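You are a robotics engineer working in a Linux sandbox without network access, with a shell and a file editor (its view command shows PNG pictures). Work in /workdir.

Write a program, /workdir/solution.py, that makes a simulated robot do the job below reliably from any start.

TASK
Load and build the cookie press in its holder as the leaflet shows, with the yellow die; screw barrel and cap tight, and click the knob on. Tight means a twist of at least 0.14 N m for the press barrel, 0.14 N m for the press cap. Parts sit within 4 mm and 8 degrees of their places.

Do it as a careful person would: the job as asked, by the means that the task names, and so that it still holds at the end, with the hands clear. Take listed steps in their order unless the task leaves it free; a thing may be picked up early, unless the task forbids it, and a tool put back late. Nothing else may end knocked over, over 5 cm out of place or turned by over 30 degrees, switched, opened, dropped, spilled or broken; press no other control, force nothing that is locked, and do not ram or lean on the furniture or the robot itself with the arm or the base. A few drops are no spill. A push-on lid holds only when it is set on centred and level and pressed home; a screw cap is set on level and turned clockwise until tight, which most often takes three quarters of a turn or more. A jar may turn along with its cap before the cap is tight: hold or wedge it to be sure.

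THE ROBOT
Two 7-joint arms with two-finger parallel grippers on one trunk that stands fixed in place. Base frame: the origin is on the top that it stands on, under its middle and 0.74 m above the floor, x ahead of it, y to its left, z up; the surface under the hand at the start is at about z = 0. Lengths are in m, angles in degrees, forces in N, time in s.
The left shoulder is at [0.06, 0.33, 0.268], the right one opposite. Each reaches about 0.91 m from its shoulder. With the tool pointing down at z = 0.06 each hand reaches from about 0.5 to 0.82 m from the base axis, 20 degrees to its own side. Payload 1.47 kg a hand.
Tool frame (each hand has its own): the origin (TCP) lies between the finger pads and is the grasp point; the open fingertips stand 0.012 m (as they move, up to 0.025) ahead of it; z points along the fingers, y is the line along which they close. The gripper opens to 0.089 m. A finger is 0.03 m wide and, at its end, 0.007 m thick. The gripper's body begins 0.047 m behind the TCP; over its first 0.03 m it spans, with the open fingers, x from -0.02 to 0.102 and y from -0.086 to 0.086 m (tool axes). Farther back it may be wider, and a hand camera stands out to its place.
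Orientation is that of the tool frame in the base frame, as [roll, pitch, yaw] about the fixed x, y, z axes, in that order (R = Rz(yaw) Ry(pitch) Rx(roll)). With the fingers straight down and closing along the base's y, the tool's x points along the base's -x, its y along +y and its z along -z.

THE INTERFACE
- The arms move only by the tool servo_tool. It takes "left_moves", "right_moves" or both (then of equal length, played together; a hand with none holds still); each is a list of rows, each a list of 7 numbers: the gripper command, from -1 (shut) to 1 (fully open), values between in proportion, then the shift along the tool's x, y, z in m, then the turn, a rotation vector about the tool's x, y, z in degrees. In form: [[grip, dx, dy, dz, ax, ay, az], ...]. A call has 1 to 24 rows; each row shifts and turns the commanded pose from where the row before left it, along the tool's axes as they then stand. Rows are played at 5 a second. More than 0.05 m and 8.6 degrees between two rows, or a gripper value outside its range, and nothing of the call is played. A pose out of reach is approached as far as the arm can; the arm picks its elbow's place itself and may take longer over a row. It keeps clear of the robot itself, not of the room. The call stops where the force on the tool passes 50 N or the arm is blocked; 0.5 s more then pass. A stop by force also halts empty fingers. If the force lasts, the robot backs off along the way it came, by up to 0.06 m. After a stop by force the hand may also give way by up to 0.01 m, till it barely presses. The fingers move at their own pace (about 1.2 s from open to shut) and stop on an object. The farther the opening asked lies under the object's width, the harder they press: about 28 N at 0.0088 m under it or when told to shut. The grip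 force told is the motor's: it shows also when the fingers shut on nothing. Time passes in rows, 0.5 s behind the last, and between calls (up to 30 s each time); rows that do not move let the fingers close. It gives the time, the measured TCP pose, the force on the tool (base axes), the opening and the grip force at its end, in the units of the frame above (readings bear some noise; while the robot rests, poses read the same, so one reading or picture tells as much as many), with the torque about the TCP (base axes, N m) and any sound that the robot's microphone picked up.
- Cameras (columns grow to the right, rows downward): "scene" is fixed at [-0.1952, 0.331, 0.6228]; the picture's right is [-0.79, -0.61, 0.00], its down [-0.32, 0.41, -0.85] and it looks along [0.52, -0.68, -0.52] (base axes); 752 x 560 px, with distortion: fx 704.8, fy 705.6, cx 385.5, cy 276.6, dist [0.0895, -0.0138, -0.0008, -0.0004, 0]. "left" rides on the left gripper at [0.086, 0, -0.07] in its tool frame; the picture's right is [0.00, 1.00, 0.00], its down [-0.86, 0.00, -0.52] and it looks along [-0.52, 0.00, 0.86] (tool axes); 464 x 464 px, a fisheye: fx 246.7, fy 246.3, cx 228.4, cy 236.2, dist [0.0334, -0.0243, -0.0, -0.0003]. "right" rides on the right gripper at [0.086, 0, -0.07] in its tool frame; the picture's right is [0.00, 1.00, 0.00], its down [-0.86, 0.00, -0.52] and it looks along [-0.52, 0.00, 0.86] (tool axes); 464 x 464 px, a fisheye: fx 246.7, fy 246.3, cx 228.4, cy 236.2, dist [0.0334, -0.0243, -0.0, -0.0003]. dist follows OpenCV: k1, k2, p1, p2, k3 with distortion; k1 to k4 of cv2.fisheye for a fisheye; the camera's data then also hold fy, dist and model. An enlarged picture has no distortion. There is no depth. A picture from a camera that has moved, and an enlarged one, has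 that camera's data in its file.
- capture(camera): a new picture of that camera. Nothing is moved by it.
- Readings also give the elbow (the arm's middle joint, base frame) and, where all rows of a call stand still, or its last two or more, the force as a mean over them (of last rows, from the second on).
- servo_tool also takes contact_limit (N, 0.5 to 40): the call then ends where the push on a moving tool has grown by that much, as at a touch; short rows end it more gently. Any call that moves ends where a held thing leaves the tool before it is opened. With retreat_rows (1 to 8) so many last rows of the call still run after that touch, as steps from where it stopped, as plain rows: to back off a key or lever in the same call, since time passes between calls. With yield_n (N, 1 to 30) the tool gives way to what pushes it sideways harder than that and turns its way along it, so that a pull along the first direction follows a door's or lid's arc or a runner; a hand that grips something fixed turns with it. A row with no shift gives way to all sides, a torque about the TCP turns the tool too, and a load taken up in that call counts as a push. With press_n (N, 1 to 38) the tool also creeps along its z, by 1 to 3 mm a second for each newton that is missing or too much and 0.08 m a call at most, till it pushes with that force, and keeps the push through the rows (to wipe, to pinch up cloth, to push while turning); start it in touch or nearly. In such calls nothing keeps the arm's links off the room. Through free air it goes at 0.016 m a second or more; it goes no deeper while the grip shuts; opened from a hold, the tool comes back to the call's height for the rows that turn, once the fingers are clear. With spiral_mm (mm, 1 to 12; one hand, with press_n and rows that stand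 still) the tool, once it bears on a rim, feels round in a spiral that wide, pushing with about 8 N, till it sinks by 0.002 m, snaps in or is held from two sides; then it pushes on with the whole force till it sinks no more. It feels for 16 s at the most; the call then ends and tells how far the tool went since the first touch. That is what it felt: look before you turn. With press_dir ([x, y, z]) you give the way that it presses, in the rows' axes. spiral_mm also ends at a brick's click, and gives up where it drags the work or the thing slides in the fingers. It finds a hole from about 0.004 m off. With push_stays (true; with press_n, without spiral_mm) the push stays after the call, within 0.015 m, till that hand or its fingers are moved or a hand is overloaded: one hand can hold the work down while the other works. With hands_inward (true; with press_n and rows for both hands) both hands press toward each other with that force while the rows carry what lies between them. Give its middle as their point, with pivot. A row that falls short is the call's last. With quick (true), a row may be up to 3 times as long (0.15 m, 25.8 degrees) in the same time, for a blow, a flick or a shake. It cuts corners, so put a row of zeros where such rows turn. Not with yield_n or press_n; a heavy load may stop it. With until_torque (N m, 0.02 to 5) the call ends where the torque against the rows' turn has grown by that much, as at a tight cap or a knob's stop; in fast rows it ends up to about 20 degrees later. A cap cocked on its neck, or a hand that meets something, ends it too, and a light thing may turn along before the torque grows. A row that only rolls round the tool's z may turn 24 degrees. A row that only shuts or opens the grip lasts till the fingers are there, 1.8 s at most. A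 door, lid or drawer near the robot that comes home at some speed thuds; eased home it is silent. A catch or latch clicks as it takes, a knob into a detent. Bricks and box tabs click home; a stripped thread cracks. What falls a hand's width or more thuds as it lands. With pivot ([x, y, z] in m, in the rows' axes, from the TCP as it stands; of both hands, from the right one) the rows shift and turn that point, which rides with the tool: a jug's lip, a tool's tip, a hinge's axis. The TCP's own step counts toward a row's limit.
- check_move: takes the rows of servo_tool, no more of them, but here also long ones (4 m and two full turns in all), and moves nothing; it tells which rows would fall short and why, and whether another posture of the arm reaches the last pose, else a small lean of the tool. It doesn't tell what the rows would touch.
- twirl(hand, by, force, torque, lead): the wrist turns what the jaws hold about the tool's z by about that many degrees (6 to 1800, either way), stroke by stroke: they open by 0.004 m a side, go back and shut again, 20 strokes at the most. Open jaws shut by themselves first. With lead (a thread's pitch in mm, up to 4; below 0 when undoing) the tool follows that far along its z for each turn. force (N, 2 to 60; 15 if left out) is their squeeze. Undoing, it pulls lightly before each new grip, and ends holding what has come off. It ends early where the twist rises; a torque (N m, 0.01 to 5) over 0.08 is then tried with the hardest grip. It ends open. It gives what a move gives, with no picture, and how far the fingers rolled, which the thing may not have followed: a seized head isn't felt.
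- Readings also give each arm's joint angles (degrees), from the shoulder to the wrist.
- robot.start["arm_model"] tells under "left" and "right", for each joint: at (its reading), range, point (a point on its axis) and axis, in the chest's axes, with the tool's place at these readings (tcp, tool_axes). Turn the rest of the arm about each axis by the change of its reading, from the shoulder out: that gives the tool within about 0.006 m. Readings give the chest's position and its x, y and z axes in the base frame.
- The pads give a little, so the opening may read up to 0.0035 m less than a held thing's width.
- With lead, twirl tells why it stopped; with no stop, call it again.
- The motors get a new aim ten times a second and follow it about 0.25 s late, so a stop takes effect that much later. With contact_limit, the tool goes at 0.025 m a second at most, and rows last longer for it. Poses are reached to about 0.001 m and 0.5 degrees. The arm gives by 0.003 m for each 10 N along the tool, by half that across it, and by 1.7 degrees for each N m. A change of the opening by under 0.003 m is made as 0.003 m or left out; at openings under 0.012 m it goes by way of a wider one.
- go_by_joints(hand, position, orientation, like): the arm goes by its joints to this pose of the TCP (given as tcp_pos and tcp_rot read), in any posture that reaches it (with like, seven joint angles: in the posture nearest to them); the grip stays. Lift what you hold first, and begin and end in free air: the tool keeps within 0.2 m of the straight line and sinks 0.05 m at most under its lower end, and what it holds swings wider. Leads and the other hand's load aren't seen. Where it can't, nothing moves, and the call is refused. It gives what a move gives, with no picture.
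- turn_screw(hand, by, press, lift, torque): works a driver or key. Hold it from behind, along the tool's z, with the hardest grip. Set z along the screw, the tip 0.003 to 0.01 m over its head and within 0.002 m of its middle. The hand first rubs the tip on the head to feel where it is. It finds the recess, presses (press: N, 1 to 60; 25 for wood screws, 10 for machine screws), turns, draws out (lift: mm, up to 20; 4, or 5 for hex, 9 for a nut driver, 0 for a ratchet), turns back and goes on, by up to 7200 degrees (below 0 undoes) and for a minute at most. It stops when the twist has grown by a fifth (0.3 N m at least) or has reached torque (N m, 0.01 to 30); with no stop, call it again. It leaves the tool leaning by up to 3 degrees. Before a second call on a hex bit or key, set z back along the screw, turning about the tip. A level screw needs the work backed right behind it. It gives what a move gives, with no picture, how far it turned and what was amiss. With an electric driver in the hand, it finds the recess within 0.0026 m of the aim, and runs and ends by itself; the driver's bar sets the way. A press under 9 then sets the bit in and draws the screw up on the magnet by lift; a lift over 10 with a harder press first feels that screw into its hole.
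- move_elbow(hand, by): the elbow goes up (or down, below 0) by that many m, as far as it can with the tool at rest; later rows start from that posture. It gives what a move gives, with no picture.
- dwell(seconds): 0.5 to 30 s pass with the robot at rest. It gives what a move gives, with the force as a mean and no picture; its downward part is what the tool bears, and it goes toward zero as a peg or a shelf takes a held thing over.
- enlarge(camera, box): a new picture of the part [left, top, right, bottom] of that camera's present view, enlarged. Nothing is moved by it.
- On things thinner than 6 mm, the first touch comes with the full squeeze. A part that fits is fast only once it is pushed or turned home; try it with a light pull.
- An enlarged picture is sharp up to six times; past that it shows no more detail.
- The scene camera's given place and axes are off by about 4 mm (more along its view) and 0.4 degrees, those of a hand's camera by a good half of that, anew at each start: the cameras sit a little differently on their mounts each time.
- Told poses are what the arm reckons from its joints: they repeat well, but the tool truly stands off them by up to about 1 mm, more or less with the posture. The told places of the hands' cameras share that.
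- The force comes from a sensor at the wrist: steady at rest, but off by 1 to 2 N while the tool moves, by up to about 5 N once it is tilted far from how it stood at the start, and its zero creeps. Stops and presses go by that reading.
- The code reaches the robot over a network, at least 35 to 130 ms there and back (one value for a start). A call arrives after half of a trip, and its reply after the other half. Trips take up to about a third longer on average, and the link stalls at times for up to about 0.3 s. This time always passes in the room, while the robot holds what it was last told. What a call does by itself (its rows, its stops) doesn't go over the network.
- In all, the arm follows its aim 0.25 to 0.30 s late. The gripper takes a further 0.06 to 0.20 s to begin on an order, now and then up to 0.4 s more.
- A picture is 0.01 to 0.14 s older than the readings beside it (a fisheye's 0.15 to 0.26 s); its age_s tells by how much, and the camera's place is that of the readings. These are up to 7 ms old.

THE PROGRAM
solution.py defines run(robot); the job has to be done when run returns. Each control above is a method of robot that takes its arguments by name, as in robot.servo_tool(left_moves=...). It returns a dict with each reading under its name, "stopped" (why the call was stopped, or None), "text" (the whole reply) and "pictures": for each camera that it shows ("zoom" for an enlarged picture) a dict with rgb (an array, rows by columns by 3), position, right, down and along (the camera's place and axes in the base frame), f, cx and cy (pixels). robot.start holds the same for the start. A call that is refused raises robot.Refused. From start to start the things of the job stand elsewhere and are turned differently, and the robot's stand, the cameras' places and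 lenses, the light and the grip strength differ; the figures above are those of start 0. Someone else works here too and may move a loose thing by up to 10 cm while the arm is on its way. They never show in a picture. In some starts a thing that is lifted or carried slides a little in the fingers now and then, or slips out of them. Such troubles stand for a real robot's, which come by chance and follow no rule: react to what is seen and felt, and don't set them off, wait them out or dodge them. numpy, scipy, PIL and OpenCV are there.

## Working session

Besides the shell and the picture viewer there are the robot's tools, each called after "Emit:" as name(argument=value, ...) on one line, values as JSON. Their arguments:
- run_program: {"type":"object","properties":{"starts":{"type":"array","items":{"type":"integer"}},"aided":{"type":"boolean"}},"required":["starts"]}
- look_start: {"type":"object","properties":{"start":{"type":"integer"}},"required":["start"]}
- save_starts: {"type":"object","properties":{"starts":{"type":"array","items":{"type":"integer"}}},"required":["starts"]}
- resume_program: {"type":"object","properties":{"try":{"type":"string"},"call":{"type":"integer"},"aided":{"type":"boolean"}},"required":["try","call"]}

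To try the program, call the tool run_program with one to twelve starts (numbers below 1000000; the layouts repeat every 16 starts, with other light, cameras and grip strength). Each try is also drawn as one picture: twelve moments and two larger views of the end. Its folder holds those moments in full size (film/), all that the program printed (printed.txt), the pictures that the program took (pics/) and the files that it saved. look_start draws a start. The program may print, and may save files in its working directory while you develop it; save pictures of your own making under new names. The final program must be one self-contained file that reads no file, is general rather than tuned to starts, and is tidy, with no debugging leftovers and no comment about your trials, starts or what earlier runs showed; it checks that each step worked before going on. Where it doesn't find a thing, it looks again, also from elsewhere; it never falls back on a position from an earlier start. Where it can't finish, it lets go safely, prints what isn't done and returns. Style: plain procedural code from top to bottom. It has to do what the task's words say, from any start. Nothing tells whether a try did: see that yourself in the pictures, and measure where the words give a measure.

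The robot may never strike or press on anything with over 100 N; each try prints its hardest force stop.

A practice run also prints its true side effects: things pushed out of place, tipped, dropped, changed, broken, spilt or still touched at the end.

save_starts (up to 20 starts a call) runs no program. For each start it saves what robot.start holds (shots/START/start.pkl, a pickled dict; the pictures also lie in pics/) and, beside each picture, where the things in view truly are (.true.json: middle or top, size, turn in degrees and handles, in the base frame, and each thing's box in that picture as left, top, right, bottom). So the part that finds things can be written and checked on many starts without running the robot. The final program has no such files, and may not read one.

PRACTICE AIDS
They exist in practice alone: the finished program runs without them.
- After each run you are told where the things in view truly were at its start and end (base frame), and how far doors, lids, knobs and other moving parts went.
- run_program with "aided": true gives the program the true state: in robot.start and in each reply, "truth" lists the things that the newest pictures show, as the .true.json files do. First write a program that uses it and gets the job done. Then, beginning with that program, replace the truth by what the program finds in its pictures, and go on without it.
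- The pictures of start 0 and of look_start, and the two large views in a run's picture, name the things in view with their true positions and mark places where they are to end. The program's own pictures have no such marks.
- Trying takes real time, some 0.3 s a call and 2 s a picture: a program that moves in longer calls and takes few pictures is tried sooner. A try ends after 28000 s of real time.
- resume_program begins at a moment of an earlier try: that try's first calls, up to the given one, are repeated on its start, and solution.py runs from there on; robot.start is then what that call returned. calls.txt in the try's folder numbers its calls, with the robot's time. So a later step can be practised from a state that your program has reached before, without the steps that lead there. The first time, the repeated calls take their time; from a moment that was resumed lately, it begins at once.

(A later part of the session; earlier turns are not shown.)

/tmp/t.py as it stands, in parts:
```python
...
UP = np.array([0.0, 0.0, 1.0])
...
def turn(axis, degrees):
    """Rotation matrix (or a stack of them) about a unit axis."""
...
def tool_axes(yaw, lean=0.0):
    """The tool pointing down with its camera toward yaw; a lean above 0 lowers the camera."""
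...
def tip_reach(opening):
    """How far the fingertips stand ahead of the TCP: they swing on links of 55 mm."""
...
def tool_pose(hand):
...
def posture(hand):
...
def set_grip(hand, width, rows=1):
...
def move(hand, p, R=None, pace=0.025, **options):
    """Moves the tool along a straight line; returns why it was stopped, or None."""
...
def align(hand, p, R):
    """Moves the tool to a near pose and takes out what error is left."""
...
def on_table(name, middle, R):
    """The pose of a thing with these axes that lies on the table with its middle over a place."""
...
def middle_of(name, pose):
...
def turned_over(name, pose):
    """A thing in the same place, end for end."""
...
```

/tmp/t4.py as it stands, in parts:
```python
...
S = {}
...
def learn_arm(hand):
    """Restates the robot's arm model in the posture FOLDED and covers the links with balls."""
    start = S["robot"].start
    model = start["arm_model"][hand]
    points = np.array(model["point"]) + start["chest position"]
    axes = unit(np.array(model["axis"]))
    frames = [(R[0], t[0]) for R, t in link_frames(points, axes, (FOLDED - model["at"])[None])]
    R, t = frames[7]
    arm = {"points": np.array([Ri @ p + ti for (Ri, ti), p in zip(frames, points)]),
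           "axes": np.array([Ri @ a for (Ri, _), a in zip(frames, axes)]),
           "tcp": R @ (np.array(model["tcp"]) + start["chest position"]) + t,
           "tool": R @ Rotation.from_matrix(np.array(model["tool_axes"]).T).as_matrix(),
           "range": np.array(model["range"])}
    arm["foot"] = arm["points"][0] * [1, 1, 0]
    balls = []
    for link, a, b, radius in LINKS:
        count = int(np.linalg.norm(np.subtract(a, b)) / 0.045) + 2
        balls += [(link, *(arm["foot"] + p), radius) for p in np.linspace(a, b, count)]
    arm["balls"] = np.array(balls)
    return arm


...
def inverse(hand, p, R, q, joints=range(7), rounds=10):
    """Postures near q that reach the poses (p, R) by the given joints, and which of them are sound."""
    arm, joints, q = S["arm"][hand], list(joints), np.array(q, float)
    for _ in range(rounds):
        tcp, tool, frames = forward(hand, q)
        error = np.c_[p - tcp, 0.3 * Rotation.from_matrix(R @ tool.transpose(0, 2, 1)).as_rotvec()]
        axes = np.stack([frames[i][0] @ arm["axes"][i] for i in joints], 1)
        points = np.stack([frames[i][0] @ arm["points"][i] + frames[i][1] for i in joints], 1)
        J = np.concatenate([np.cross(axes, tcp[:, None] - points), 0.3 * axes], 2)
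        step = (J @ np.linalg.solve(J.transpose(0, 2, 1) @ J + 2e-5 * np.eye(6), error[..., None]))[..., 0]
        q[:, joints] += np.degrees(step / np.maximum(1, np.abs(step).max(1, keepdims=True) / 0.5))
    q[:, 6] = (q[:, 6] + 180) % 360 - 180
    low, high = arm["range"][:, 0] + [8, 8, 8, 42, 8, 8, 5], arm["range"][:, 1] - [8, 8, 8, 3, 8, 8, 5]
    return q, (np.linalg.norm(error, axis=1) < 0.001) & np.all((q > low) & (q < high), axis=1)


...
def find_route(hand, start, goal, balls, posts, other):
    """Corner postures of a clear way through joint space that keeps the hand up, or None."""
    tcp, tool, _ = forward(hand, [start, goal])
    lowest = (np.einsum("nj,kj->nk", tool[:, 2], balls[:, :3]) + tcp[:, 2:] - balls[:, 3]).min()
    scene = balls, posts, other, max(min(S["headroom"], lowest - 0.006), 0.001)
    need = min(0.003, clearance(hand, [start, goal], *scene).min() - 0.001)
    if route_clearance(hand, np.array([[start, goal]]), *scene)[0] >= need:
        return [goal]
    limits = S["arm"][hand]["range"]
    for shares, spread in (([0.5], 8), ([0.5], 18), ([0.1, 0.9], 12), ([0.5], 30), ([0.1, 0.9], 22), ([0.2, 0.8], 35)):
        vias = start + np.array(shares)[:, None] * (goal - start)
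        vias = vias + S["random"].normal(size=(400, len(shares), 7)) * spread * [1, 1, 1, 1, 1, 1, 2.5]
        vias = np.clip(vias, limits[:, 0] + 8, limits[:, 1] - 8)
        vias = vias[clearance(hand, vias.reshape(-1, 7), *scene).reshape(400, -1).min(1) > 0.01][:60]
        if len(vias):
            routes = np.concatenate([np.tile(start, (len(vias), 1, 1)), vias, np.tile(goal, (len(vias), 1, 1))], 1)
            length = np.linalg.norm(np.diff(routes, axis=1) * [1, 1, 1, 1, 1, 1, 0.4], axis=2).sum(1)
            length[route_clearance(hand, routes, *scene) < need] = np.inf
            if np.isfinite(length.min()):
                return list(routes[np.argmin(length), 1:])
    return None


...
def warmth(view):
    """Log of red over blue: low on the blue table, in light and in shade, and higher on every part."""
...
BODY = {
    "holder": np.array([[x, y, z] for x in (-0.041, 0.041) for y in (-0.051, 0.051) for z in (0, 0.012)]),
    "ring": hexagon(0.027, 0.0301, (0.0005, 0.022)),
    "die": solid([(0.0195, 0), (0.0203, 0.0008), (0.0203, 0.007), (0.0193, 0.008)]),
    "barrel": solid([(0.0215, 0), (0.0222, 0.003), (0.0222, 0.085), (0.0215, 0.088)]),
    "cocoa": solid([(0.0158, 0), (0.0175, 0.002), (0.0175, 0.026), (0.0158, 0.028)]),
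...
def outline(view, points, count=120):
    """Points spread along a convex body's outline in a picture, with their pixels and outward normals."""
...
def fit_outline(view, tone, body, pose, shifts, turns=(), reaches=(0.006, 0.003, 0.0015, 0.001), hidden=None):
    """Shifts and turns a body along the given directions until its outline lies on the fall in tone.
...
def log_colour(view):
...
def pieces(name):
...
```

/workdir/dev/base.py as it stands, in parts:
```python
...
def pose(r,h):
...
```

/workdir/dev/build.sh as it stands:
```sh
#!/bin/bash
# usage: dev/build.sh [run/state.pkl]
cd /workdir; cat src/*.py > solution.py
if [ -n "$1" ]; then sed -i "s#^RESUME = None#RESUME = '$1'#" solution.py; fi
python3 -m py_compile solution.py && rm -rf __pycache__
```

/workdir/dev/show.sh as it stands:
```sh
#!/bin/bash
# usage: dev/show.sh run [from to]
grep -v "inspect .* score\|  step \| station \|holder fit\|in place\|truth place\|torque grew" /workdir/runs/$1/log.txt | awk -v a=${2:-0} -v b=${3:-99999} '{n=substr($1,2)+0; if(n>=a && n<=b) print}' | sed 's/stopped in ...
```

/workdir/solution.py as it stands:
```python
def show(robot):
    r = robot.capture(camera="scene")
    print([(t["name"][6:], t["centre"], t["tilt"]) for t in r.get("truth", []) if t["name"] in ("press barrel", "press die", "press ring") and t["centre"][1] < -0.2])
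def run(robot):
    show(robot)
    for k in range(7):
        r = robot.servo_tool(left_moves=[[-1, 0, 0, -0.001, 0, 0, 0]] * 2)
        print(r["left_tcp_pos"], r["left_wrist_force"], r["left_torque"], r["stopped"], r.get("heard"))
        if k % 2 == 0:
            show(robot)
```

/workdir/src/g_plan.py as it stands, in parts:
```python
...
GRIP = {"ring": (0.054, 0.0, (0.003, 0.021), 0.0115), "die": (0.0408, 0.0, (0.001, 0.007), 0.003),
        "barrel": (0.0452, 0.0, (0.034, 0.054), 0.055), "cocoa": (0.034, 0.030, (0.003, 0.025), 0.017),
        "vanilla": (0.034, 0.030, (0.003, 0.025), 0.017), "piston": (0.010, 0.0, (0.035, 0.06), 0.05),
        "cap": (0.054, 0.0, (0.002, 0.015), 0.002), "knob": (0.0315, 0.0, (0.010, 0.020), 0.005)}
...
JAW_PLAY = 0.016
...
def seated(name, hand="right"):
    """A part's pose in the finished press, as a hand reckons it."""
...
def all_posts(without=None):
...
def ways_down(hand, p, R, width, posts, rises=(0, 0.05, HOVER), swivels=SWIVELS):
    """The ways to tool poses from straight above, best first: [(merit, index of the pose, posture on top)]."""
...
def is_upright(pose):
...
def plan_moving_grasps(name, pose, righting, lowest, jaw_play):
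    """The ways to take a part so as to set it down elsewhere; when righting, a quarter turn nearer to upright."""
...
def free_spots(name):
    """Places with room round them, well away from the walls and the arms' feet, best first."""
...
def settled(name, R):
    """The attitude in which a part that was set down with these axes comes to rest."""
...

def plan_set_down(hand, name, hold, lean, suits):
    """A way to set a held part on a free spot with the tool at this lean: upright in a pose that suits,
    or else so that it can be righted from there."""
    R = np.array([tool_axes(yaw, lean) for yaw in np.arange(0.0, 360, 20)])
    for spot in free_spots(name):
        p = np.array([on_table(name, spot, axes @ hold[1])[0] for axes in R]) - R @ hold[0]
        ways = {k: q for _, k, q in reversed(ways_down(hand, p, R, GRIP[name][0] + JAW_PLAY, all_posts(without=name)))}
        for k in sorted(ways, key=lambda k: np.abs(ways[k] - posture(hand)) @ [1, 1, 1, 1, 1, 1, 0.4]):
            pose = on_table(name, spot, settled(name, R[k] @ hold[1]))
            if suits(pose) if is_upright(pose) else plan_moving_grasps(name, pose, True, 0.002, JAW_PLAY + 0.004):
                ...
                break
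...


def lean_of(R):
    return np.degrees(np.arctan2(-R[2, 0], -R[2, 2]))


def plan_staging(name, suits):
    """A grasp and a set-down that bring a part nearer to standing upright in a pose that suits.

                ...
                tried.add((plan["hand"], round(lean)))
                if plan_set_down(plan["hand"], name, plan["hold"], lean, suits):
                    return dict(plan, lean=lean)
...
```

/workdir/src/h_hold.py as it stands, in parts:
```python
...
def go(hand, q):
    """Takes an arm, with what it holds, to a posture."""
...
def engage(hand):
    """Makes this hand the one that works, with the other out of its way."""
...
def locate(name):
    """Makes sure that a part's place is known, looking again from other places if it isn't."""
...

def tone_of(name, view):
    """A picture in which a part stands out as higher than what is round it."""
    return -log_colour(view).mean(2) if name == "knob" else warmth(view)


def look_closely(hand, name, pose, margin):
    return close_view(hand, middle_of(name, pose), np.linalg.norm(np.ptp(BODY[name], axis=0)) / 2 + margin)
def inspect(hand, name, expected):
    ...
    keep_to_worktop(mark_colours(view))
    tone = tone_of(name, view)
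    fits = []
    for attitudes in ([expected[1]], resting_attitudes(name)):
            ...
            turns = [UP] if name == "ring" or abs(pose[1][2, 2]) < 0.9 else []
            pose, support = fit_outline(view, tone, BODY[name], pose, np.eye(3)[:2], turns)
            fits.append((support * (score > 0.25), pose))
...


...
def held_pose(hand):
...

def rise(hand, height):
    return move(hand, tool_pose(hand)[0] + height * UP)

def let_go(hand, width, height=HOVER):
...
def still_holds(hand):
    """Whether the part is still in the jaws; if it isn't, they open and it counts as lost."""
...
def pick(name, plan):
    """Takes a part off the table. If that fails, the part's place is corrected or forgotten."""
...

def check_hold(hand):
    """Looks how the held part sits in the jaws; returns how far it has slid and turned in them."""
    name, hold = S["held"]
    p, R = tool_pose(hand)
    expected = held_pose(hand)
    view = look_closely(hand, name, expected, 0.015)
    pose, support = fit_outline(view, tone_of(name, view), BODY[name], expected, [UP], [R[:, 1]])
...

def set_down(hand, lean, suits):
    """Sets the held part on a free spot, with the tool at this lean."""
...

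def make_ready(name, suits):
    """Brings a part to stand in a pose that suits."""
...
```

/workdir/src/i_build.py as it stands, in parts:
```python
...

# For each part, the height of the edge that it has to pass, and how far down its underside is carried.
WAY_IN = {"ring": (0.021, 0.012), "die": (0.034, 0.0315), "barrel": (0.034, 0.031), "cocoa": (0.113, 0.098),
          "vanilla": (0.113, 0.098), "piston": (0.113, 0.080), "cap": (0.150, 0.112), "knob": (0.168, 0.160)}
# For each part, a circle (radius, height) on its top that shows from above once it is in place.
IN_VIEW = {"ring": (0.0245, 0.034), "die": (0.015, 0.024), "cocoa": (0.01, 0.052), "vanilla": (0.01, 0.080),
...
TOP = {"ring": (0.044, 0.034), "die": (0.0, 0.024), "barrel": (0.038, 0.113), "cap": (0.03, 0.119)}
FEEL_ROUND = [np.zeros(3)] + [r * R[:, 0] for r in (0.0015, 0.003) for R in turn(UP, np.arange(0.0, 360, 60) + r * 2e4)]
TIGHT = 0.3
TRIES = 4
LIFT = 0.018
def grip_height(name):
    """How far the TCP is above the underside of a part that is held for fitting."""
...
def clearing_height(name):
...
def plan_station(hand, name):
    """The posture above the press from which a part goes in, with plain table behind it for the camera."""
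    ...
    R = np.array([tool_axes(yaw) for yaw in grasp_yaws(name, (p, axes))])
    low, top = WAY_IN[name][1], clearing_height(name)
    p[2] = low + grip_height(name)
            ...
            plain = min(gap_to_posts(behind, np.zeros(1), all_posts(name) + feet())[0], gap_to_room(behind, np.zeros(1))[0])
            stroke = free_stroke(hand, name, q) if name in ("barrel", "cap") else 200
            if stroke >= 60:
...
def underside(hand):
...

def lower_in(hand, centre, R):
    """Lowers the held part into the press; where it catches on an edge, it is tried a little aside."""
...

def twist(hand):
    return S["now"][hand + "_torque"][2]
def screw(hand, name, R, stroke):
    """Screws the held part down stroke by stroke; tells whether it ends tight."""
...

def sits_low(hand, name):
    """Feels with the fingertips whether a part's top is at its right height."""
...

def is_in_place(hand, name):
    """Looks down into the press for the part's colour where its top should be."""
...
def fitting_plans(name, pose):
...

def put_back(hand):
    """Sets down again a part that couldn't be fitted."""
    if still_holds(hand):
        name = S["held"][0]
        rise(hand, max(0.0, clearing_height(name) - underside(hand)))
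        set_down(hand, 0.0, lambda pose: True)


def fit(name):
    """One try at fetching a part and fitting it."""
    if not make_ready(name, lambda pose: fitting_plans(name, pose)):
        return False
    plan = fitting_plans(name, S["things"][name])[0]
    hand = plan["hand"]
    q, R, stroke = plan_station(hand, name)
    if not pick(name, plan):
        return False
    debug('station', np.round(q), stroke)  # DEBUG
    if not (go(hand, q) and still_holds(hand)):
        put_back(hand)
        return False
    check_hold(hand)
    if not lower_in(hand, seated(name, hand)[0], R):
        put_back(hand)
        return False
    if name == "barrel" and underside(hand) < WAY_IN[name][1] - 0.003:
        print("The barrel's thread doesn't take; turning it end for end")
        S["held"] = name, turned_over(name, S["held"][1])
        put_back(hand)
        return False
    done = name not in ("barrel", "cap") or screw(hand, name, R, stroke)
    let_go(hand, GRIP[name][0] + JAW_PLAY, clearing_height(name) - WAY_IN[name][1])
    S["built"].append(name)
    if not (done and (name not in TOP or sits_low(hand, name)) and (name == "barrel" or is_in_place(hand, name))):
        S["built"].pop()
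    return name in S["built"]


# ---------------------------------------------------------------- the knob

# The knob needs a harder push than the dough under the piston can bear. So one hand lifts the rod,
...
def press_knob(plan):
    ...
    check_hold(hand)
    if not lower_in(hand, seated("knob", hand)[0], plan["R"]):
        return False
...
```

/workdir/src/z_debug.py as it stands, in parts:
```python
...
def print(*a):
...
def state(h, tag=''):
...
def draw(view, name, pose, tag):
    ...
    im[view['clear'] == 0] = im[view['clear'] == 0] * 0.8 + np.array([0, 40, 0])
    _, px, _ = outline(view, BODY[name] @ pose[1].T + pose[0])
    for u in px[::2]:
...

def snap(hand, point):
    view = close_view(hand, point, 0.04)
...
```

```bash
cd /workdir; W=170 dev/show.sh 021_start1 | grep -v "truth\|hold " | head -90; tail -3 runs/021_start1/calls.txt | cut -c1-200
```

```text
[51] things cap 386 -359 1; die 305 -336 1; vanilla 230 -229 1; barrel 467 -186 0; piston 298 -491 1; ring 217 -120 1; cocoa 419 -475 1; knob 394 -95 1;
[51] ==== ring 81.4
[51] pick ring right lean -0 [ 34. -38.  20. 164.  16.  54. 113.]
[60] missed r [0.2153, -0.1186, 0.0406] yaw -74.2 F [0.0, 0.3, -0.1] Tz 0.0 w 0.07 0.0 STOP21 
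[60] PRINT Missed the ring
[61] ==== ring 97.7
[61] PRINT Looking for the ring
[86] things cap 387 -359 1; die 306 -336 1; vanilla 230 -228 1; barrel 467 -186 0; piston 298 -491 1; ring 264 -71 1; cocoa 419 -475 1; knob 394 -95 1;
[86] pick ring left lean -0 [ 63.   3.   0. 129.  -0.  48. 111.]
[100] gripped l [0.2585, -0.0743, 0.034] yaw 46.5 F [-0.2, 0.4, -0.4] Tz -0.01 w 0.0539 27.6  
[109] lowered ring to 21.5 l [0.3275, -0.1898, 0.055] yaw -89.7 F [-0.2, 0.2, 0.3] Tz -0.01 w 0.0539 27.2 STOP15 
[114] lowered ring to 21.0 l [0.3282, -0.1875, 0.0545] yaw -89.8 F [-1.0, 0.9, -0.3] Tz -0.02 w 0.0539 27.8 STOP4  
[119] lowered ring to 20.8 l [0.3282, -0.1875, 0.0543] yaw -89.8 F [-0.4, 0.2, -0.1] Tz -0.02 w 0.0539 27.3 STOP4  
[125] lowered ring to 21.6 l [0.3262, -0.1884, 0.0551] yaw -90.2 F [-0.1, -0.3, 0.4] Tz 0.0 w 0.0539 27.6 STOP4  
[130] lowered ring to 21.3 l [0.3261, -0.1909, 0.0548] yaw -89.7 F [-0.6, -0.5, -0.1] Tz -0.02 w 0.0539 27.8 STOP4  
[135] lowered ring to 21.4 l [0.3284, -0.1917, 0.0549] yaw -89.7 F [-0.3, 0.0, 0.6] Tz -0.01 w 0.0539 26.7 STOP5  
[140] lowered ring to 21.3 l [0.3287, -0.191, 0.0548] yaw -89.8 F [-0.5, 0.1, 0.5] Tz -0.02 w 0.0539 27.4 STOP5  
[145] lowered ring to 18.7 l [0.3282, -0.1856, 0.0522] yaw -89.8 F [-0.4, 0.7, -0.4] Tz -0.01 w 0.0539 27.4 STOP5  
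[148] lowered ring to 20.6 l [0.3268, -0.1865, 0.0541] yaw -89.9 F [-0.2, 0.7, -0.3] Tz -0.02 w 0.0539 28.0 STOP5  
[154] lowered ring to 21.3 l [0.3251, -0.1897, 0.0548] yaw -89.9 F [0.0, -0.4, 0.0] Tz 0.0 w 0.0539 27.5 STOP5  
[159] lowered ring to 21.2 l [0.3264, -0.1928, 0.0547] yaw -89.8 F [-0.3, 0.2, 0.1] Tz 0.0 w 0.0539 27.6 STOP5  
[164] lowered ring to 21.5 l [0.3291, -0.1919, 0.055] yaw -89.8 F [0.1, -0.1, 0.5] Tz 0.01 w 0.0539 27.6 STOP5  
[169] lowered ring to 21.5 l [0.3304, -0.19, 0.055] yaw -89.9 F [0.3, 0.2, -0.2] Tz -0.01 w 0.0539 27.5 STOP5  
[174] set down 1.1 l [0.2108, -0.13, 0.0341] yaw -100.0 F [0.1, 0.0, -0.6] Tz 0.0 w 0.0539 27.4 STOP14 
[176] ==== ring 234.9
[176] pick ring left lean -0 [ 72.   9.   0. 122.  -0.  49. -28.]
[190] gripped l [0.2094, -0.1347, 0.0333] yaw -100.0 F [-0.1, 0.0, -0.4] Tz 0.0 w 0.0539 27.4  
[199] lowered ring to 12.0 l [0.3277, -0.1891, 0.0455] yaw -89.9 F [0.3, 0.2, 0.2] Tz -0.02 w 0.0539 27.2 STOP21 
[204] felt ring 0.3 l [0.3283, -0.1898, 0.0577] yaw -89.9 F [-0.3, 0.2, 0.3] Tz 0.0 w 0.0441 0.1 STOP14 
[208] ==== die 278.1
[208] pick die right lean -0 [ -1. -40.  -0. 168.  -0.  52.  -1.]
[228] gripped r [0.3042, -0.3367, 0.0265] yaw 0.0 F [-0.3, 0.2, 0.6] Tz 0.0 w 0.0409 27.2  
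[237] lowered die to 31.5 r [0.3277, -0.1892, 0.0583] yaw -15.5 F [-0.3, 0.1, 1.0] Tz 0.0 w 0.0409 27.4 STOP17 
[242] felt die 0.0 r [0.3287, -0.1887, 0.0483] yaw -15.5 F [-0.4, 0.2, 0.6] Tz 0.0 w 0.0 20.4 STOP13 
[246] ==== barrel 330.6
[246] pick barrel right lean -0 [  19.   -0.    0.  133.   -0.   48. -161.]
[261] gripped r [0.465, -0.1861, 0.0362] yaw 173.3 F [-0.1, 0.7, -0.1] Tz 0.01 w 0.0448 27.6  
[267] set down 0.5 r [0.2107, -0.1299, 0.0362] yaw -159.6 F [-0.1, 0.4, -0.6] Tz 0.01 w 0.0448 27.1 STOP15 
[269] pick barrel right lean -45 [  12.    3.   27.  134.   13.   86. -166.]
[284] gripped r [0.2179, -0.1257, 0.0301] yaw -159.8 F [-0.1, 0.6, 0.4] Tz 0.07 w 0.0451 27.3  
[290] set down 0.1 r [0.2178, -0.1271, 0.0519] yaw 19.8 F [0.5, 0.7, 0.7] Tz 0.08 w 0.0451 27.1 STOP15 
[292] pick barrel right lean -0 [ 12. -55.  37. 159.  31.  72.  20.]
[307] gripped r [0.2102, -0.1286, 0.0781] yaw 5.0 F [0.0, 0.5, 0.3] Tz 0.01 w 0.0448 26.9  
[317] lowered barrel to 30.6 r [0.3279, -0.189, 0.1089] yaw 165.4 F [0.3, -0.1, 0.5] Tz 0.02 w 0.0448 27.0 STOP16 
[321] stroke 29.2 r [0.3281, -0.1888, 0.1075] yaw -15.2 F [0.5, -1.4, 2.9] Tz 0.03 w 0.0448 27.1  
[329] stroke 26.7 r [0.3286, -0.1889, 0.105] yaw -15.4 F [-1.6, 0.5, 3.6] Tz 0.03 w 0.0448 27.2  
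[337] stroke 24.0 r [0.3287, -0.1892, 0.1023] yaw -15.2 F [0.1, -2.2, 3.6] Tz 0.04 w 0.0448 26.7  
[343] stroke 21.3 r [0.3281, -0.1897, 0.0996] yaw -15.1 F [-0.9, -3.4, 3.7] Tz 0.03 w 0.0448 27.4  
[351] stroke 20.3 r [0.3285, -0.1894, 0.0986] yaw 69.6 F [0.1, 1.0, 0.8] Tz -0.04 w 0.0448 26.6 STOP11torq 
[360] felt barrel -1.0 r [0.3275, -0.1884, 0.1361] yaw 61.9 F [-0.3, 0.5, 0.4] Tz 0.02 w 0.0381 0.5 STOP14 
[361] ==== cocoa 514.5
[361] pick cocoa right lean 30 [-10.  -4.   3. 141. -37.  54. -58.]
[374] gripped r [0.4186, -0.474, 0.0307] yaw 75.1 F [0.0, 0.2, 0.8] Tz 0.01 w 0.0308 3.2  
[382] set down -0.4 r [0.211, -0.1288, 0.0306] yaw 100.1 F [-0.1, 0.7, 0.1] Tz 0.01 w 0.0308 2.2 STOP15 
[384] pick cocoa right lean -0 [ 16. -49.  37. 164.  31.  63. -28.]
[399] gripped r [0.211, -0.1303, 0.0422] yaw 55.0 F [-0.4, 0.4, 1.2] Tz 0.01 w 0.0308 2.9  
[409] lowered cocoa to 97.7 r [0.3279, -0.188, 0.1391] yaw 59.8 F [0.1, 0.4, 0.0] Tz 0.01 w 0.0308 3.0  
[414] ==== vanilla 585.8
[414] pick vanilla left lean -0 [ 49.  29.  29.  96. -16.  60.  -7.]
[434] gripped l [0.2294, -0.2282, 0.0416] yaw -90.0 F [-0.7, -0.2, 0.0] Tz -0.01 w 0.0308 3.2  
[443] lowered vanilla to 98.2 l [0.3273, -0.1891, 0.1396] yaw -29.8 F [-0.3, 0.0, -0.8] Tz -0.01 w 0.0308 2.6  
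[448] ==== piston 631.9
[448] pick piston left lean 45 [ 59.  64.  25.  54.  -8.  23. 158.]
[463] gripped l [0.2967, -0.4853, 0.0552] yaw 90.1 F [-0.3, 0.2, -0.8] Tz 0.04 w 0.0101 28.1  
[470] set down 0.0 l [0.2138, -0.1833, 0.0553] yaw 60.1 F [-0.3, -0.1, 0.0] Tz 0.07 w 0.0101 27.4 STOP15 
[472] pick piston left lean -0 [ 49.  18.  28. 105. -10.  60.  66.]
[487] gripped l [0.2101, -0.1887, 0.0739] yaw -15.0 F [-0.7, -0.1, -0.7] Tz 0.0 w 0.0101 27.8  
[497] lowered piston to 78.6 l [0.3274, -0.1894, 0.1535] yaw 0.2 F [-0.3, 0.1, -0.9] Tz 0.0 w 0.0101 28.1 STOP8  
[502] ==== cap 708.1
[502] pick cap right lean -0 [ -5. -19.   0. 154.  -0.  45.  -5.]
[521] gripped r [0.3871, -0.3596, 0.025] yaw 0.0 F [-0.9, 0.6, 3.0] Tz -0.01 w 0.0539 27.4  
[527] lowered cap to 109.1 r [0.3281, -0.1891, 0.1331] yaw 60.0 F [-0.5, -0.1, 0.7] Tz 0.0 w 0.0539 28.1 STOP11 
[532] stroke 107.8 r [0.3284, -0.1893, 0.1318] yaw -120.3 F [-1.1, -0.7, 3.4] Tz 0.03 w 0.0539 27.4  
[540] stroke 105.2 r [0.328, -0.1887, 0.1292] yaw -120.4 F [0.3, -1.7, 3.4] Tz 0.03 w 0.0539 27.1  
[548] stroke 102.5 r [0.3282, -0.1893, 0.1265] yaw -120.6 F [0.8, -2.1, 2.8] Tz 0.03 w 0.0542 27.5  
[556] stroke 100.2 r [0.3284, -0.1895, 0.1242] yaw -105.8 F [0.0, -0.3, 0.2] Tz -0.08 w 0.0539 27.5 STOP18torq 
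[570] felt cap -0.6 r [0.3287, -0.1895, 0.1431] yaw -123.3 F [-0.3, 0.4, 0.8] Tz 0.01 w 0.0304 0.1 STOP13 
[575] ==== knob 818.6
[575] pick knob right lean -0 [ 35.  -4.   0. 138.  -0.  46. 125.]
[586] gripped r [0.3921, -0.0918, 0.0294] yaw -90.0 F [-0.4, 0.5, 0.5] Tz 0.01 w 0.0315 28.2  
[591] set down -0.3 r [0.3315, -0.3197, 0.0292] yaw -119.5 F [-0.4, 0.4, 0.9] Tz 0.01 w 0.0315 27.8 STOP16 
[593] handover right [  1. -37.  22. 145.  14.  71. 134.] [  32.   37.   -4.  114.   90.   92. -151.] 0.02268805965387819
[602] rod pinched r [0.3274, -0.1886, 0.1653] yaw -120.3 F [0.0, 0.4, 0.0] Tz 0.01 w 0.0101 27.9  
[603] rod lifted r [0.3282, -0.1892, 0.185] yaw -119.9 F [-0.1, 0.9, -0.5] Tz 0.01 w 0.0101 28.1  
[613] helper in l [0.3321, -0.1801, 0.1391] yaw -108.7 F [-0.5, -0.4, -0.3] Tz 0.09 w 0.0304 0.1  
[614] helper shut l [0.3326, -0.1804, 0.1391] yaw -135.8 F [1.0, -1.5, -0.5] Tz 0.11 w 0.0095 27.7  
[616] helper alone l [0.3322, -0.1801, 0.139] yaw -136.4 F [0.0, -0.2, -0.3] Tz 0.09 w 0.0095 27.7  
[617] pick knob right lean -0 [  2. -34.  -0. 163.  -0.  50. 137.]
[631] gripped r [0.3313, -0.3199, 0.0295] yaw -135.2 F [-0.2, 0.4, 0.3] Tz 0.01 w 0.0315 27.5  
[636] lowered knob to 164.7 r [0.3282, -0.1883, 0.1943] yaw -119.9 F [-0.2, 0.5, 0.0] Tz 0.0 w 0.0315 27.6 STOP17 
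665 944.5 s go_by_joints
666 945.9 s go_by_joints
667 947.9 s go_by_joints
```

```bash
cd /workdir; python3 - <<'EOF'
import re
def sub(path, old, new, count=1):
    s=open(path).read()
    assert old in s, (path, old)
    open(path,'w').write(s.replace(old,new,count))

# callers of the new outline fit
sub('src/h_hold.py','''def tone_of(name, view):
    """A picture in which a part stands out as higher than what is round it."""
    return -log_colour(view).mean(2) if name == "knob" else warmth(view)


''','')
sub('src/h_hold.py','    tone = tone_of(name, view)\n','')
sub('src/h_hold.py','fit_outline(view, tone, BODY[name], pose, np.eye(3)[:2], turns)','fit_outline(view, pieces(name), pose, np.eye(3)[:2], turns)')
s=open('src/h_hold.py').read()
a=s.index('def check_hold'); b=s.index('def set_down')
s=s[:a]+s[b:]
s=s.replace('    check_hold(hand)\n','    check_hold(hand)  # DEBUG\n')
open('src/h_hold.py','w').write(s)
s=open('src/i_build.py').read()
s=s.replace('    check_hold(hand)\n','    check_hold(hand)  # DEBUG\n')
open('src/i_build.py','w').write(s)
sub('src/z_debug.py',"outline(view, BODY[name] @ pose[1].T + pose[0])","outline(view, [b @ pose[1].T + pose[0] for b in pieces(name)])")
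sub('src/z_debug.py',"def snap(hand, point):",'''def check_hold(hand):
    if S.get('truth'):
        draw(look_closely(hand, S['held'][0], held_pose(hand), 0.015), S['held'][0], held_pose(hand), 'hold')


def snap(hand, point):''')

# wrist kept off its singularity
sub('src/b_arm.py','''    low, high = arm["range"][:, 0] + [8, 8, 8, 42, 8, 8, 5], arm["range"][:, 1] - [8, 8, 8, 3, 8, 8, 5]
    return q, (np.linalg.norm(error, axis=1) < 0.001) & np.all((q > low) & (q < high), axis=1)''',
'''    return q, (np.linalg.norm(error, axis=1) < 0.001) & np.all((q > arm["low"]) & (q < arm["high"]), axis=1)''')
sub('src/b_arm.py','''           "tool": R @ Rotation.from_matrix(np.array(model["tool_axes"]).T).as_matrix(),
           "range": np.array(model["range"])}
''','''           "tool": R @ Rotation.from_matrix(np.array(model["tool_axes"]).T).as_matrix()}
    # The joints keep off their stops, and neither the elbow nor the wrist is stretched straight.
    arm["low"], arm["high"] = (np.array(model["range"]) + np.c_[[8, 8, 8, 42, 8, 8, 5], [-8, -8, -8, -3, -8, -8, -5]]).T
    arm["low"][5] = 10
''')
sub('src/c_move.py','''    limits = S["arm"][hand]["range"]
''','')
sub('src/c_move.py','np.clip(vias, limits[:, 0] + 8, limits[:, 1] - 8)','np.clip(vias, S["arm"][hand]["low"], S["arm"][hand]["high"])')
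EOF
cat dev/t4.py; cat dev/util.py; grep -n '"range"' src/*.py dev/t[45].py
```

```text
exec(open('/workdir/dev/truth.py').read())
def setup(n):
    views=survey_fake(n); find_room(views); views=[keep_to_worktop(v) for v in views]
    P=find_things(list(BODY),views); h=P.pop('holder')
    S.update(things=P,built=[],clutter=[],helper=None,active='right',random=np.random.default_rng(0),headroom=0.095)
    S['holder']={k:np.r_[h[0][:2],heading(h[1][:,0])] for k in HANDS}
    S['clutter']=find_clutter(views); return views
if __name__=='__main__':
  ims=[]
  for n in SURV:
    views=setup(n); s='%d clutter %d: '%(n,len(S['clutter']))
    im=np.zeros(GRID.shape[:2]+(3,),np.uint8); im[S['worktop']]=(120,80,40); im[...,1]=np.nan_to_num(votes(views,'table'))*120
    for col,ps in (((255,255,255),all_posts()),((0,0,255),S['clutter'])):
        for x,y,r,h in ps: cv2.circle(im,(int((y+.75)/CELL),int((x+.08)/CELL)),int(r/CELL),col,1)
    for sp in free_spots('barrel'): cv2.circle(im,(int((sp[1]+.75)/CELL),int((sp[0]+.08)/CELL)),2,(0,255,255),-1)
    ims.append(im[::-1,::-1])
    t0=time.time()
    for name in GRIP:
        pl=plan_fitting_grasps(name,S['things'][name],HANDS)
        if pl: s+=' %s %s%.0f'%(name,pl[0]['hand'][0],pl[0]['merit']*1000)
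        else:
            a=plan_staging(name,lambda p:bool(plan_fitting_grasps(name,p,HANDS)))
            if a is None: s+=' %s NONE'%name
            else: s+=' %s[%s%.0f l%.0f>%.0f w%.0f]'%(name.upper(),a['hand'][0],a['merit']*1000,lean_of(S['things'][name][1]@a['hold'][1].T),a['lean'],a['width']*1000)
        S['things'].pop(name); S['built'].append(name)
    print(s,'%.1fs'%(time.time()-t0),flush=True)
  tile(ims[:9],3,'v/a.png')
import json,glob
def load(f):
    c=json.load(open(f.replace('.png','.json')))
    for k in ('position','right','down','along','dist'):
        if k in c: c[k]=np.array(c[k],float)
    c['rgb']=cv2.imread(f)[:,:,::-1].copy()
    return c
def tile(ims,nc,out):
    ims=list(ims)
    h=max(i.shape[0] for i in ims); w=max(i.shape[1] for i in ims)
    ims=[cv2.copyMakeBorder(i,0,h-i.shape[0],0,w-i.shape[1],0) for i in ims]
    while len(ims)%nc: ims.append(ims[0]*0)
    cv2.imwrite(out,np.vstack([np.hstack(ims[i:i+nc]) for i in range(0,len(ims),nc)]))
def draw_body(im,view,body,pose,col=(0,255,0),sc=1):
    _,px,n=outline(view,body@pose[1].T+pose[0])
    for u in px[::2]: cv2.circle(im,tuple(np.round((u+0.5)*sc*8-4).astype(int)),4,col,-1,cv2.LINE_AA,3)
src/b_arm.py:30:    arm["low"], arm["high"] = (np.array(model["range"]) + np.c_[[8, 8, 8, 42, 8, 8, 5], [-8, -8, -8, -3, -8, -8, -5]]).T
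```

```bash
cd /workdir; python3 - <<'EOF'
def sub(path, old, new, count=1):
    s=open(path).read()
    assert old in s, (path, old)
    open(path,'w').write(s.replace(old,new,count))
def between(path, a, b, new):
    s=open(path).read()
    i=s.index(a); j=s.index(b,i)
    open(path,'w').write(s[:i]+new+s[j:])

sub('dev/util.py','outline(view,body@pose[1].T+pose[0])','outline(view,[body@pose[1].T+pose[0]])')

between('src/g_plan.py','def plan_set_down','def lean_of','''def ways_to_set_down(hand, name, hold, lean, suits):
    """Yields ways to set a held part on a free spot with the tool at this lean: upright in a pose that
    suits, or else so that it can be righted from there."""
    R = np.array([tool_axes(yaw, lean) for yaw in np.arange(0.0, 360, 20)])
    for spot in free_spots(name):
        p = np.array([on_table(name, spot, axes @ hold[1])[0] for axes in R]) - R @ hold[0]
        ways = {k: q for _, k, q in reversed(ways_down(hand, p, R, GRIP[name][0] + JAW_PLAY, all_posts(without=name)))}
        for k in sorted(ways, key=lambda k: np.abs(ways[k] - posture(hand)) @ [1, 1, 1, 1, 1, 1, 0.4]):
            pose = on_table(name, spot, settled(name, R[k] @ hold[1]))
            if suits(pose) if is_upright(pose) else plan_moving_grasps(name, pose, True, 0.002, JAW_PLAY + 0.004):
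                yield {"q": ways[k], "p": p[k], "R": R[k], "pose": pose}
                break
            if is_upright(pose):
                break


''')
sub('src/g_plan.py','if plan_set_down(plan["hand"], name, plan["hold"], lean, suits):','if any(ways_to_set_down(plan["hand"], name, plan["hold"], lean, suits)):')

between('src/h_hold.py','def set_down','def make_ready','''def anywhere(pose):
    return True


def set_down(hand, lean, suits=anywhere):
    """Sets the held part on a free spot, with the tool at this lean; tells whether the hand is free."""
    name, hold = S["held"]
    plan = next((plan for plan in ways_to_set_down(hand, name, hold, lean, suits) if go(hand, plan["q"])), None)
    if plan and still_holds(hand):
        check_hold(hand)  # DEBUG
        move(hand, plan["p"] + 0.025 * UP, plan["R"])
        move(hand, plan["p"] - 0.008 * UP, plan["R"], pace=0.002, contact_limit=2)
        state(hand, 'set down %.1f' % ((tool_pose(hand)[0] - plan["p"])[2] * 1000))  # DEBUG
        if still_holds(hand):
            S["things"][name] = plan["pose"]
        let_go(hand, GRIP[name][0] + JAW_PLAY)
    return not still_holds(hand)


def stage(name, suits):
    """Moves a part toward a pose that suits; where it is boxed in, its nearest neighbour is moved instead."""
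    middle = middle_of(name, S["things"][name])
    for part in sorted(S["things"], key=lambda n: np.linalg.norm(middle_of(n, S["things"][n]) - middle))[:2]:
        wanted = suits if part == name else anywhere
        plan = plan_staging(part, wanted)
        if plan:
            if pick(part, plan) and not set_down(plan["hand"], plan["lean"], wanted):
                set_down(plan["hand"], plan["lean"] - plan["tilt"])
            return
    S["things"].pop(name)


''')
sub('src/h_hold.py','''def rise(hand, height):
    return move(hand, tool_pose(hand)[0] + height * UP)''','''def rise(hand, height, pace=0.025):
    return move(hand, tool_pose(hand)[0] + height * UP, pace=pace)''')

between('src/i_build.py','# For each part, the height of the edge','# For each part, a circle','''# For each part, three heights of its underside: the edge that it has to pass, how far down it is carried,
# and below which it is surely past that edge.
WAY_IN = {"ring": (0.021, 0.012, 0.018), "die": (0.034, 0.0315, 0.0335), "barrel": (0.034, 0.031, 0.033),
          "cocoa": (0.113, 0.098, 0.105), "vanilla": (0.113, 0.098, 0.105), "piston": (0.113, 0.080, 0.095),
          "cap": (0.150, 0.112, 0.118), "knob": (0.168, 0.160, 0.162)}
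''')
sub('src/i_build.py','FEEL_ROUND = [np.zeros(3)] + [r * R[:, 0] for r in (0.0015, 0.003) for R in turn(UP, np.arange(0.0, 360, 60) + r * 2e4)]',
 'FEEL_ROUND = [np.zeros(3)] + list(0.0018 * turn(UP, np.arange(0.0, 360, 60))[:, :, 0])')
sub('src/i_build.py','TRIES = 4','TRIES = 5')
between('src/i_build.py','def lower_in','def twist','''def draw_out(hand):
    """Lifts the held part gently till it is just clear of the edge that it went in by."""
    height = WAY_IN[S["held"][0]][0] + 0.004 - underside(hand)
    if height > 0.001:
        rise(hand, height, pace=0.0012)


def lower_in(hand, R):
    """Lowers the held part into the press; where it catches on an edge, it is tried a little aside."""
    name, hold = S["held"]
    edge, low, past = WAY_IN[name]
    farther = {"cocoa": 0.0, "vanilla": 0.0, "barrel": 0.004}.get(name, 0.005)
    for aside in FEEL_ROUND:
        p = np.r_[S["holder"][hand][:2], 0] + aside - R @ hold[0]
        draw_out(hand)
        if underside(hand) > edge + 0.03:
            move(hand, p + (edge + 0.025) * UP, R)
        align(hand, p + max(edge + 0.004, underside(hand)) * UP, R)
        move(hand, p + (low - farther) * UP, R, pace=0.002, contact_limit=3)
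        state(hand, 'lowered %s to %.1f' % (name, underside(hand) * 1000))  # DEBUG
        if not still_holds(hand):
            return False
        if underside(hand) < past:
            return True
    return False


''')
sub('src/i_build.py','lower_in(hand, seated("knob", hand)[0], plan["R"])','lower_in(hand, plan["R"])')
between('src/i_build.py','def sits_low','def is_in_place','''def feel_top(hand, name):
    """Feels with the fingertips how far a part's top stands above its right height."""
    width, height = TOP[name]
    p = np.r_[S["holder"][hand][:2], height + tip_reach(width)]
    set_grip(hand, width)
    move(hand, p + 0.025 * UP)
    move(hand, p - 0.006 * UP, pace=0.0015, contact_limit=3)
    excess = tool_pose(hand)[0][2] - p[2]
    state(hand, 'felt %s %.1f' % (name, excess * 1000))  # DEBUG
    move(hand, p + 0.05 * UP)
    return excess


''')
between('src/i_build.py','def put_back','# ---------------------------------------------------------------- the knob','''def put_back(hand):
    """Sets down again a part that couldn't be fitted."""
    if still_holds(hand):
        draw_out(hand)
        rise(hand, max(0.0, clearing_height(S["held"][0]) - underside(hand)))
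        set_down(hand, 0.0)


def put_in(name):
    """Fetches a part and lowers it into the press; returns the hand that holds it there, or None."""
    if not make_ready(name, lambda pose: fitting_plans(name, pose)):
        return None
    plan = fitting_plans(name, S["things"][name])[0]
    hand = plan["hand"]
    q, R, _ = plan_station(hand, name)
    if not pick(name, plan):
        return None
    if go(hand, q) and still_holds(hand):
        check_hold(hand)  # DEBUG
        if lower_in(hand, R):
            if name != "barrel" or underside(hand) > WAY_IN[name][1] - 0.0025:
                return hand
            print("The barrel's thread doesn't take; turning it end for end")
            S["held"] = name, turned_over(name, S["held"][1])
    put_back(hand)
    return None


def reach_in(hand, name, excess):
    """Brings the open jaws round a part whose top stands this much too high in the press."""
    p, R = tool_pose(hand)
    pose = seated(name, hand)[0] + excess * UP, seated(name, hand)[1]
    p = pose[0] + grip_height(name) * UP
    set_grip(hand, GRIP[name][0] + JAW_PLAY)
    if not move(hand, p, R, pace=0.004, contact_limit=4):
        S["held"] = name, (R.T @ (pose[0] - p), R.T @ pose[1])


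def fit(name):
    """One try at fitting a part. If it is nowhere on the table, it may have fallen into its place."""
    hand = put_in(name) if locate(name) else S["active"]
    if hand is None:
        return False
    q, R, stroke = plan_station(hand, name) or (None, None, 0)
    if not S["held"]:
        if not (stroke and engage(hand) and go(hand, q)):
            return False
        if name in SCREWED:
            excess = feel_top(hand, name)
            if not -0.004 < excess < 0.012:
                return False
            reach_in(hand, name, excess)
    tight = name not in SCREWED or screw(hand, name, R, stroke)
    let_go(hand, GRIP[name][0] + JAW_PLAY, max(0.0, clearing_height(name) + grip_height(name) - tool_pose(hand)[0][2]))
    S["built"].append(name)
    excess = feel_top(hand, name) if name in TOP else 0.0
    if tight and abs(excess) < 0.003 and (name == "barrel" or is_in_place(hand, name)):
        return True
    S["built"].pop()
    if (name == "ring" and 0.003 < excess < 0.015) or not tight:
        print("The", name, "doesn't seat; taking it out again")
        reach_in(hand, name, excess)
        set_grip(hand, 0.0)
        if S["held"] and name == "barrel" and excess < 0.003:
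            S["held"] = name, turned_over(name, S["held"][1])
        put_back(hand)
    return False


''')
sub('src/i_build.py','TIGHT = 0.3','SCREWED = ("barrel", "cap")\nTIGHT = 0.3')
sub('src/i_build.py','if name in ("barrel", "cap") else 200','if name in SCREWED else 200')
sub('src/i_build.py','low, top = WAY_IN[name][1], clearing_height(name)','low, top = WAY_IN[name][1], clearing_height(name)')
EOF
cat src/[a-i]_*.py dev/t4.py > /tmp/t.py; time python3 /tmp/t.py
```

```text
16 clutter 23:  ring l8 die r13 BARREL[r12 l38>-52 w61] cocoa l10 vanilla r13 piston r13 cap r13 KNOB[r17 l30>30 w48] 1.1s
17 clutter 19:  ring r12 die r13 BARREL[r23 l-0>0 w61] COCOA[r15 l30>30 w50] vanilla l10 PISTON[r16 l30>30 w26] cap r13 knob r14 1.6s
18 clutter 22:  RING[r16 l15>15 w70] die r13 BARREL[r14 l-45>45 w61] cocoa r13 vanilla r13 PISTON[r17 l30>30 w26] cap r9 knob r13 1.3s
19 clutter 20:  ring r13 die r13 BARREL[r23 l-0>0 w61] COCOA[r15 l30>30 w50] vanilla r13 piston r13 cap r13 KNOB[r17 l30>30 w48] 1.7s
20 clutter 18:  ring l12 die r13 BARREL[r18 l-0>0 w61] cocoa r13 vanilla r13 piston r13 CAP[l12 l15>15 w70] knob r14 1.3s
21 clutter 19:  ring r12 die l1 BARREL[r13 l-45>45 w61] cocoa r13 vanilla r13 piston r13 cap r13 knob r14 0.7s
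22 clutter 21:  ring r14 die r14 BARREL[r22 l-0>0 w61] cocoa l7 VANILLA[r14 l30>30 w50] piston r12 cap r13 knob r14 2.1s
23 clutter 24:  RING[r14 l30>30 w70] die l9 BARREL[r11 l-0>0 w52] cocoa r14 vanilla r13 piston r13 cap r12 KNOB[r19 l15>15 w48] 1.5s
24 clutter 20:  ring r11 die r13 BARREL[r14 l-45>45 w61] cocoa r13 vanilla r13 piston l10 cap r3 KNOB[r18 l15>15 w48] 1.2s
25 clutter 18:  ring r14 die r13 barrel r14 cocoa r13 vanilla r12 piston r13 cap r13 knob r13 0.7s
26 clutter 21:  ring r10 die l7 BARREL[r2 l-38>52 w61] cocoa l5 vanilla r12 piston r12 cap r7 knob l10 1.3s
27 clutter 18:  ring l10 die r13 BARREL[r23 l-0>0 w61] cocoa r13 vanilla l10 piston r13 cap r13 knob l-4 1.4s
30 clutter 21:  ring l10 die r12 BARREL[r13 l-0>0 w52] cocoa r12 VANILLA[r14 l30>30 w50] piston r14 cap r12 knob l7 1.3s
31 clutter 19:  ring l9 die r14 BARREL[r0 l30>-60 w61] cocoa r13 VANILLA[r15 l30>30 w50] piston r13 cap r13 KNOB[r11 l30>30 w48] 1.5s
real	0m56.880s
user	0m59.347s
sys	0m1.212s
```

```bash
cd /workdir; python3 - <<'EOF'
def between(path, a, b, new):
    s=open(path).read()
    i=s.index(a); j=s.index(b,i)
    open(path,'w').write(s[:i]+new+s[j:])
between('src/i_build.py','def put_in','# ---------------------------------------------------------------- the knob','''def put_in(name):
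    """Fetches a part and lowers it into the press; returns the hand, its axes and its stroke, or None."""
    if not make_ready(name, lambda pose: fitting_plans(name, pose)):
        return None
    plan = fitting_plans(name, S["things"][name])[0]
    hand = plan["hand"]
    q, R, stroke = plan_station(hand, name)
    if not pick(name, plan):
        return None
    if go(hand, q) and still_holds(hand):
        check_hold(hand)  # DEBUG
        if lower_in(hand, R):
            if name != "barrel" or underside(hand) > WAY_IN[name][1] - 0.0025:
                return hand, R, stroke
            print("The barrel's thread doesn't take; turning it end for end")
            S["held"] = name, turned_over(name, S["held"][1])
    put_back(hand)
    return None


def reach_round(hand, name, excess):
    """Brings the open jaws round a part that stands this much too high in the press; tells whether they got there."""
    R = tool_pose(hand)[1]
    origin, axes = seated(name, hand)
    p = origin + (excess + grip_height(name)) * UP
    set_grip(hand, GRIP[name][0] + JAW_PLAY)
    if move(hand, p, R, pace=0.004, contact_limit=4):
        rise(hand, 0.05)
        return False
    S["held"] = name, (-grip_height(name) * R[2], R.T @ axes)
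    return True


def seek_in_press(name):
    """Goes to a part that may have fallen into its place; returns what put_in does."""
    for hand in HANDS:
        station = plan_station(hand, name)
        if station and engage(hand) and go(hand, station[0]):
            excess = feel_top(hand, name) if name in SCREWED else None
            if excess is None or (-0.004 < excess < 0.012 and reach_round(hand, name, excess)):
                return hand, *station[1:]
            break
    return None


def take_out(hand, name, excess):
    """Lifts a part that doesn't seat out of the press again. A barrel that sank in loose is upside down."""
    print("The", name, "doesn't seat; taking it out again")
    if reach_round(hand, name, excess):
        set_grip(hand, 0.0)
        if name == "barrel" and excess < 0.003:
            S["held"] = name, turned_over(name, S["held"][1])
        put_back(hand)


def fit(name):
    """One try at fitting a part; tells whether it is then felt and seen to be in its place."""
    station = put_in(name) if locate(name) else seek_in_press(name)
    if station is None:
        return False
    hand, R, stroke = station
    fast = name not in SCREWED or screw(hand, name, R, stroke)
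    let_go(hand, GRIP[name][0] + JAW_PLAY, clearing_height(name) + grip_height(name) - tool_pose(hand)[0][2])
    S["built"].append(name)
    excess = feel_top(hand, name) if name in TOP else 0.0
    if fast and abs(excess) < 0.003 and (name == "barrel" or is_in_place(hand, name)):
        return True
    S["built"].pop()
    if not fast or (name == "ring" and 0.003 < excess < 0.015):
        take_out(hand, name, excess)
    return False


''')
EOF
dev/build.sh; python3 -c "
import ast,sys
src=open('solution.py').read(); ast.parse(src)"; which pyflakes; python3 -m pyflakes solution.py 2>&1 | head
```

```text
python3.13: No module named pyflakeswhich: no pyflakes in (/usr/local/sbin:/usr/local/bin:/usr/sbin:/usr/bin:/sbin:/bin)
```

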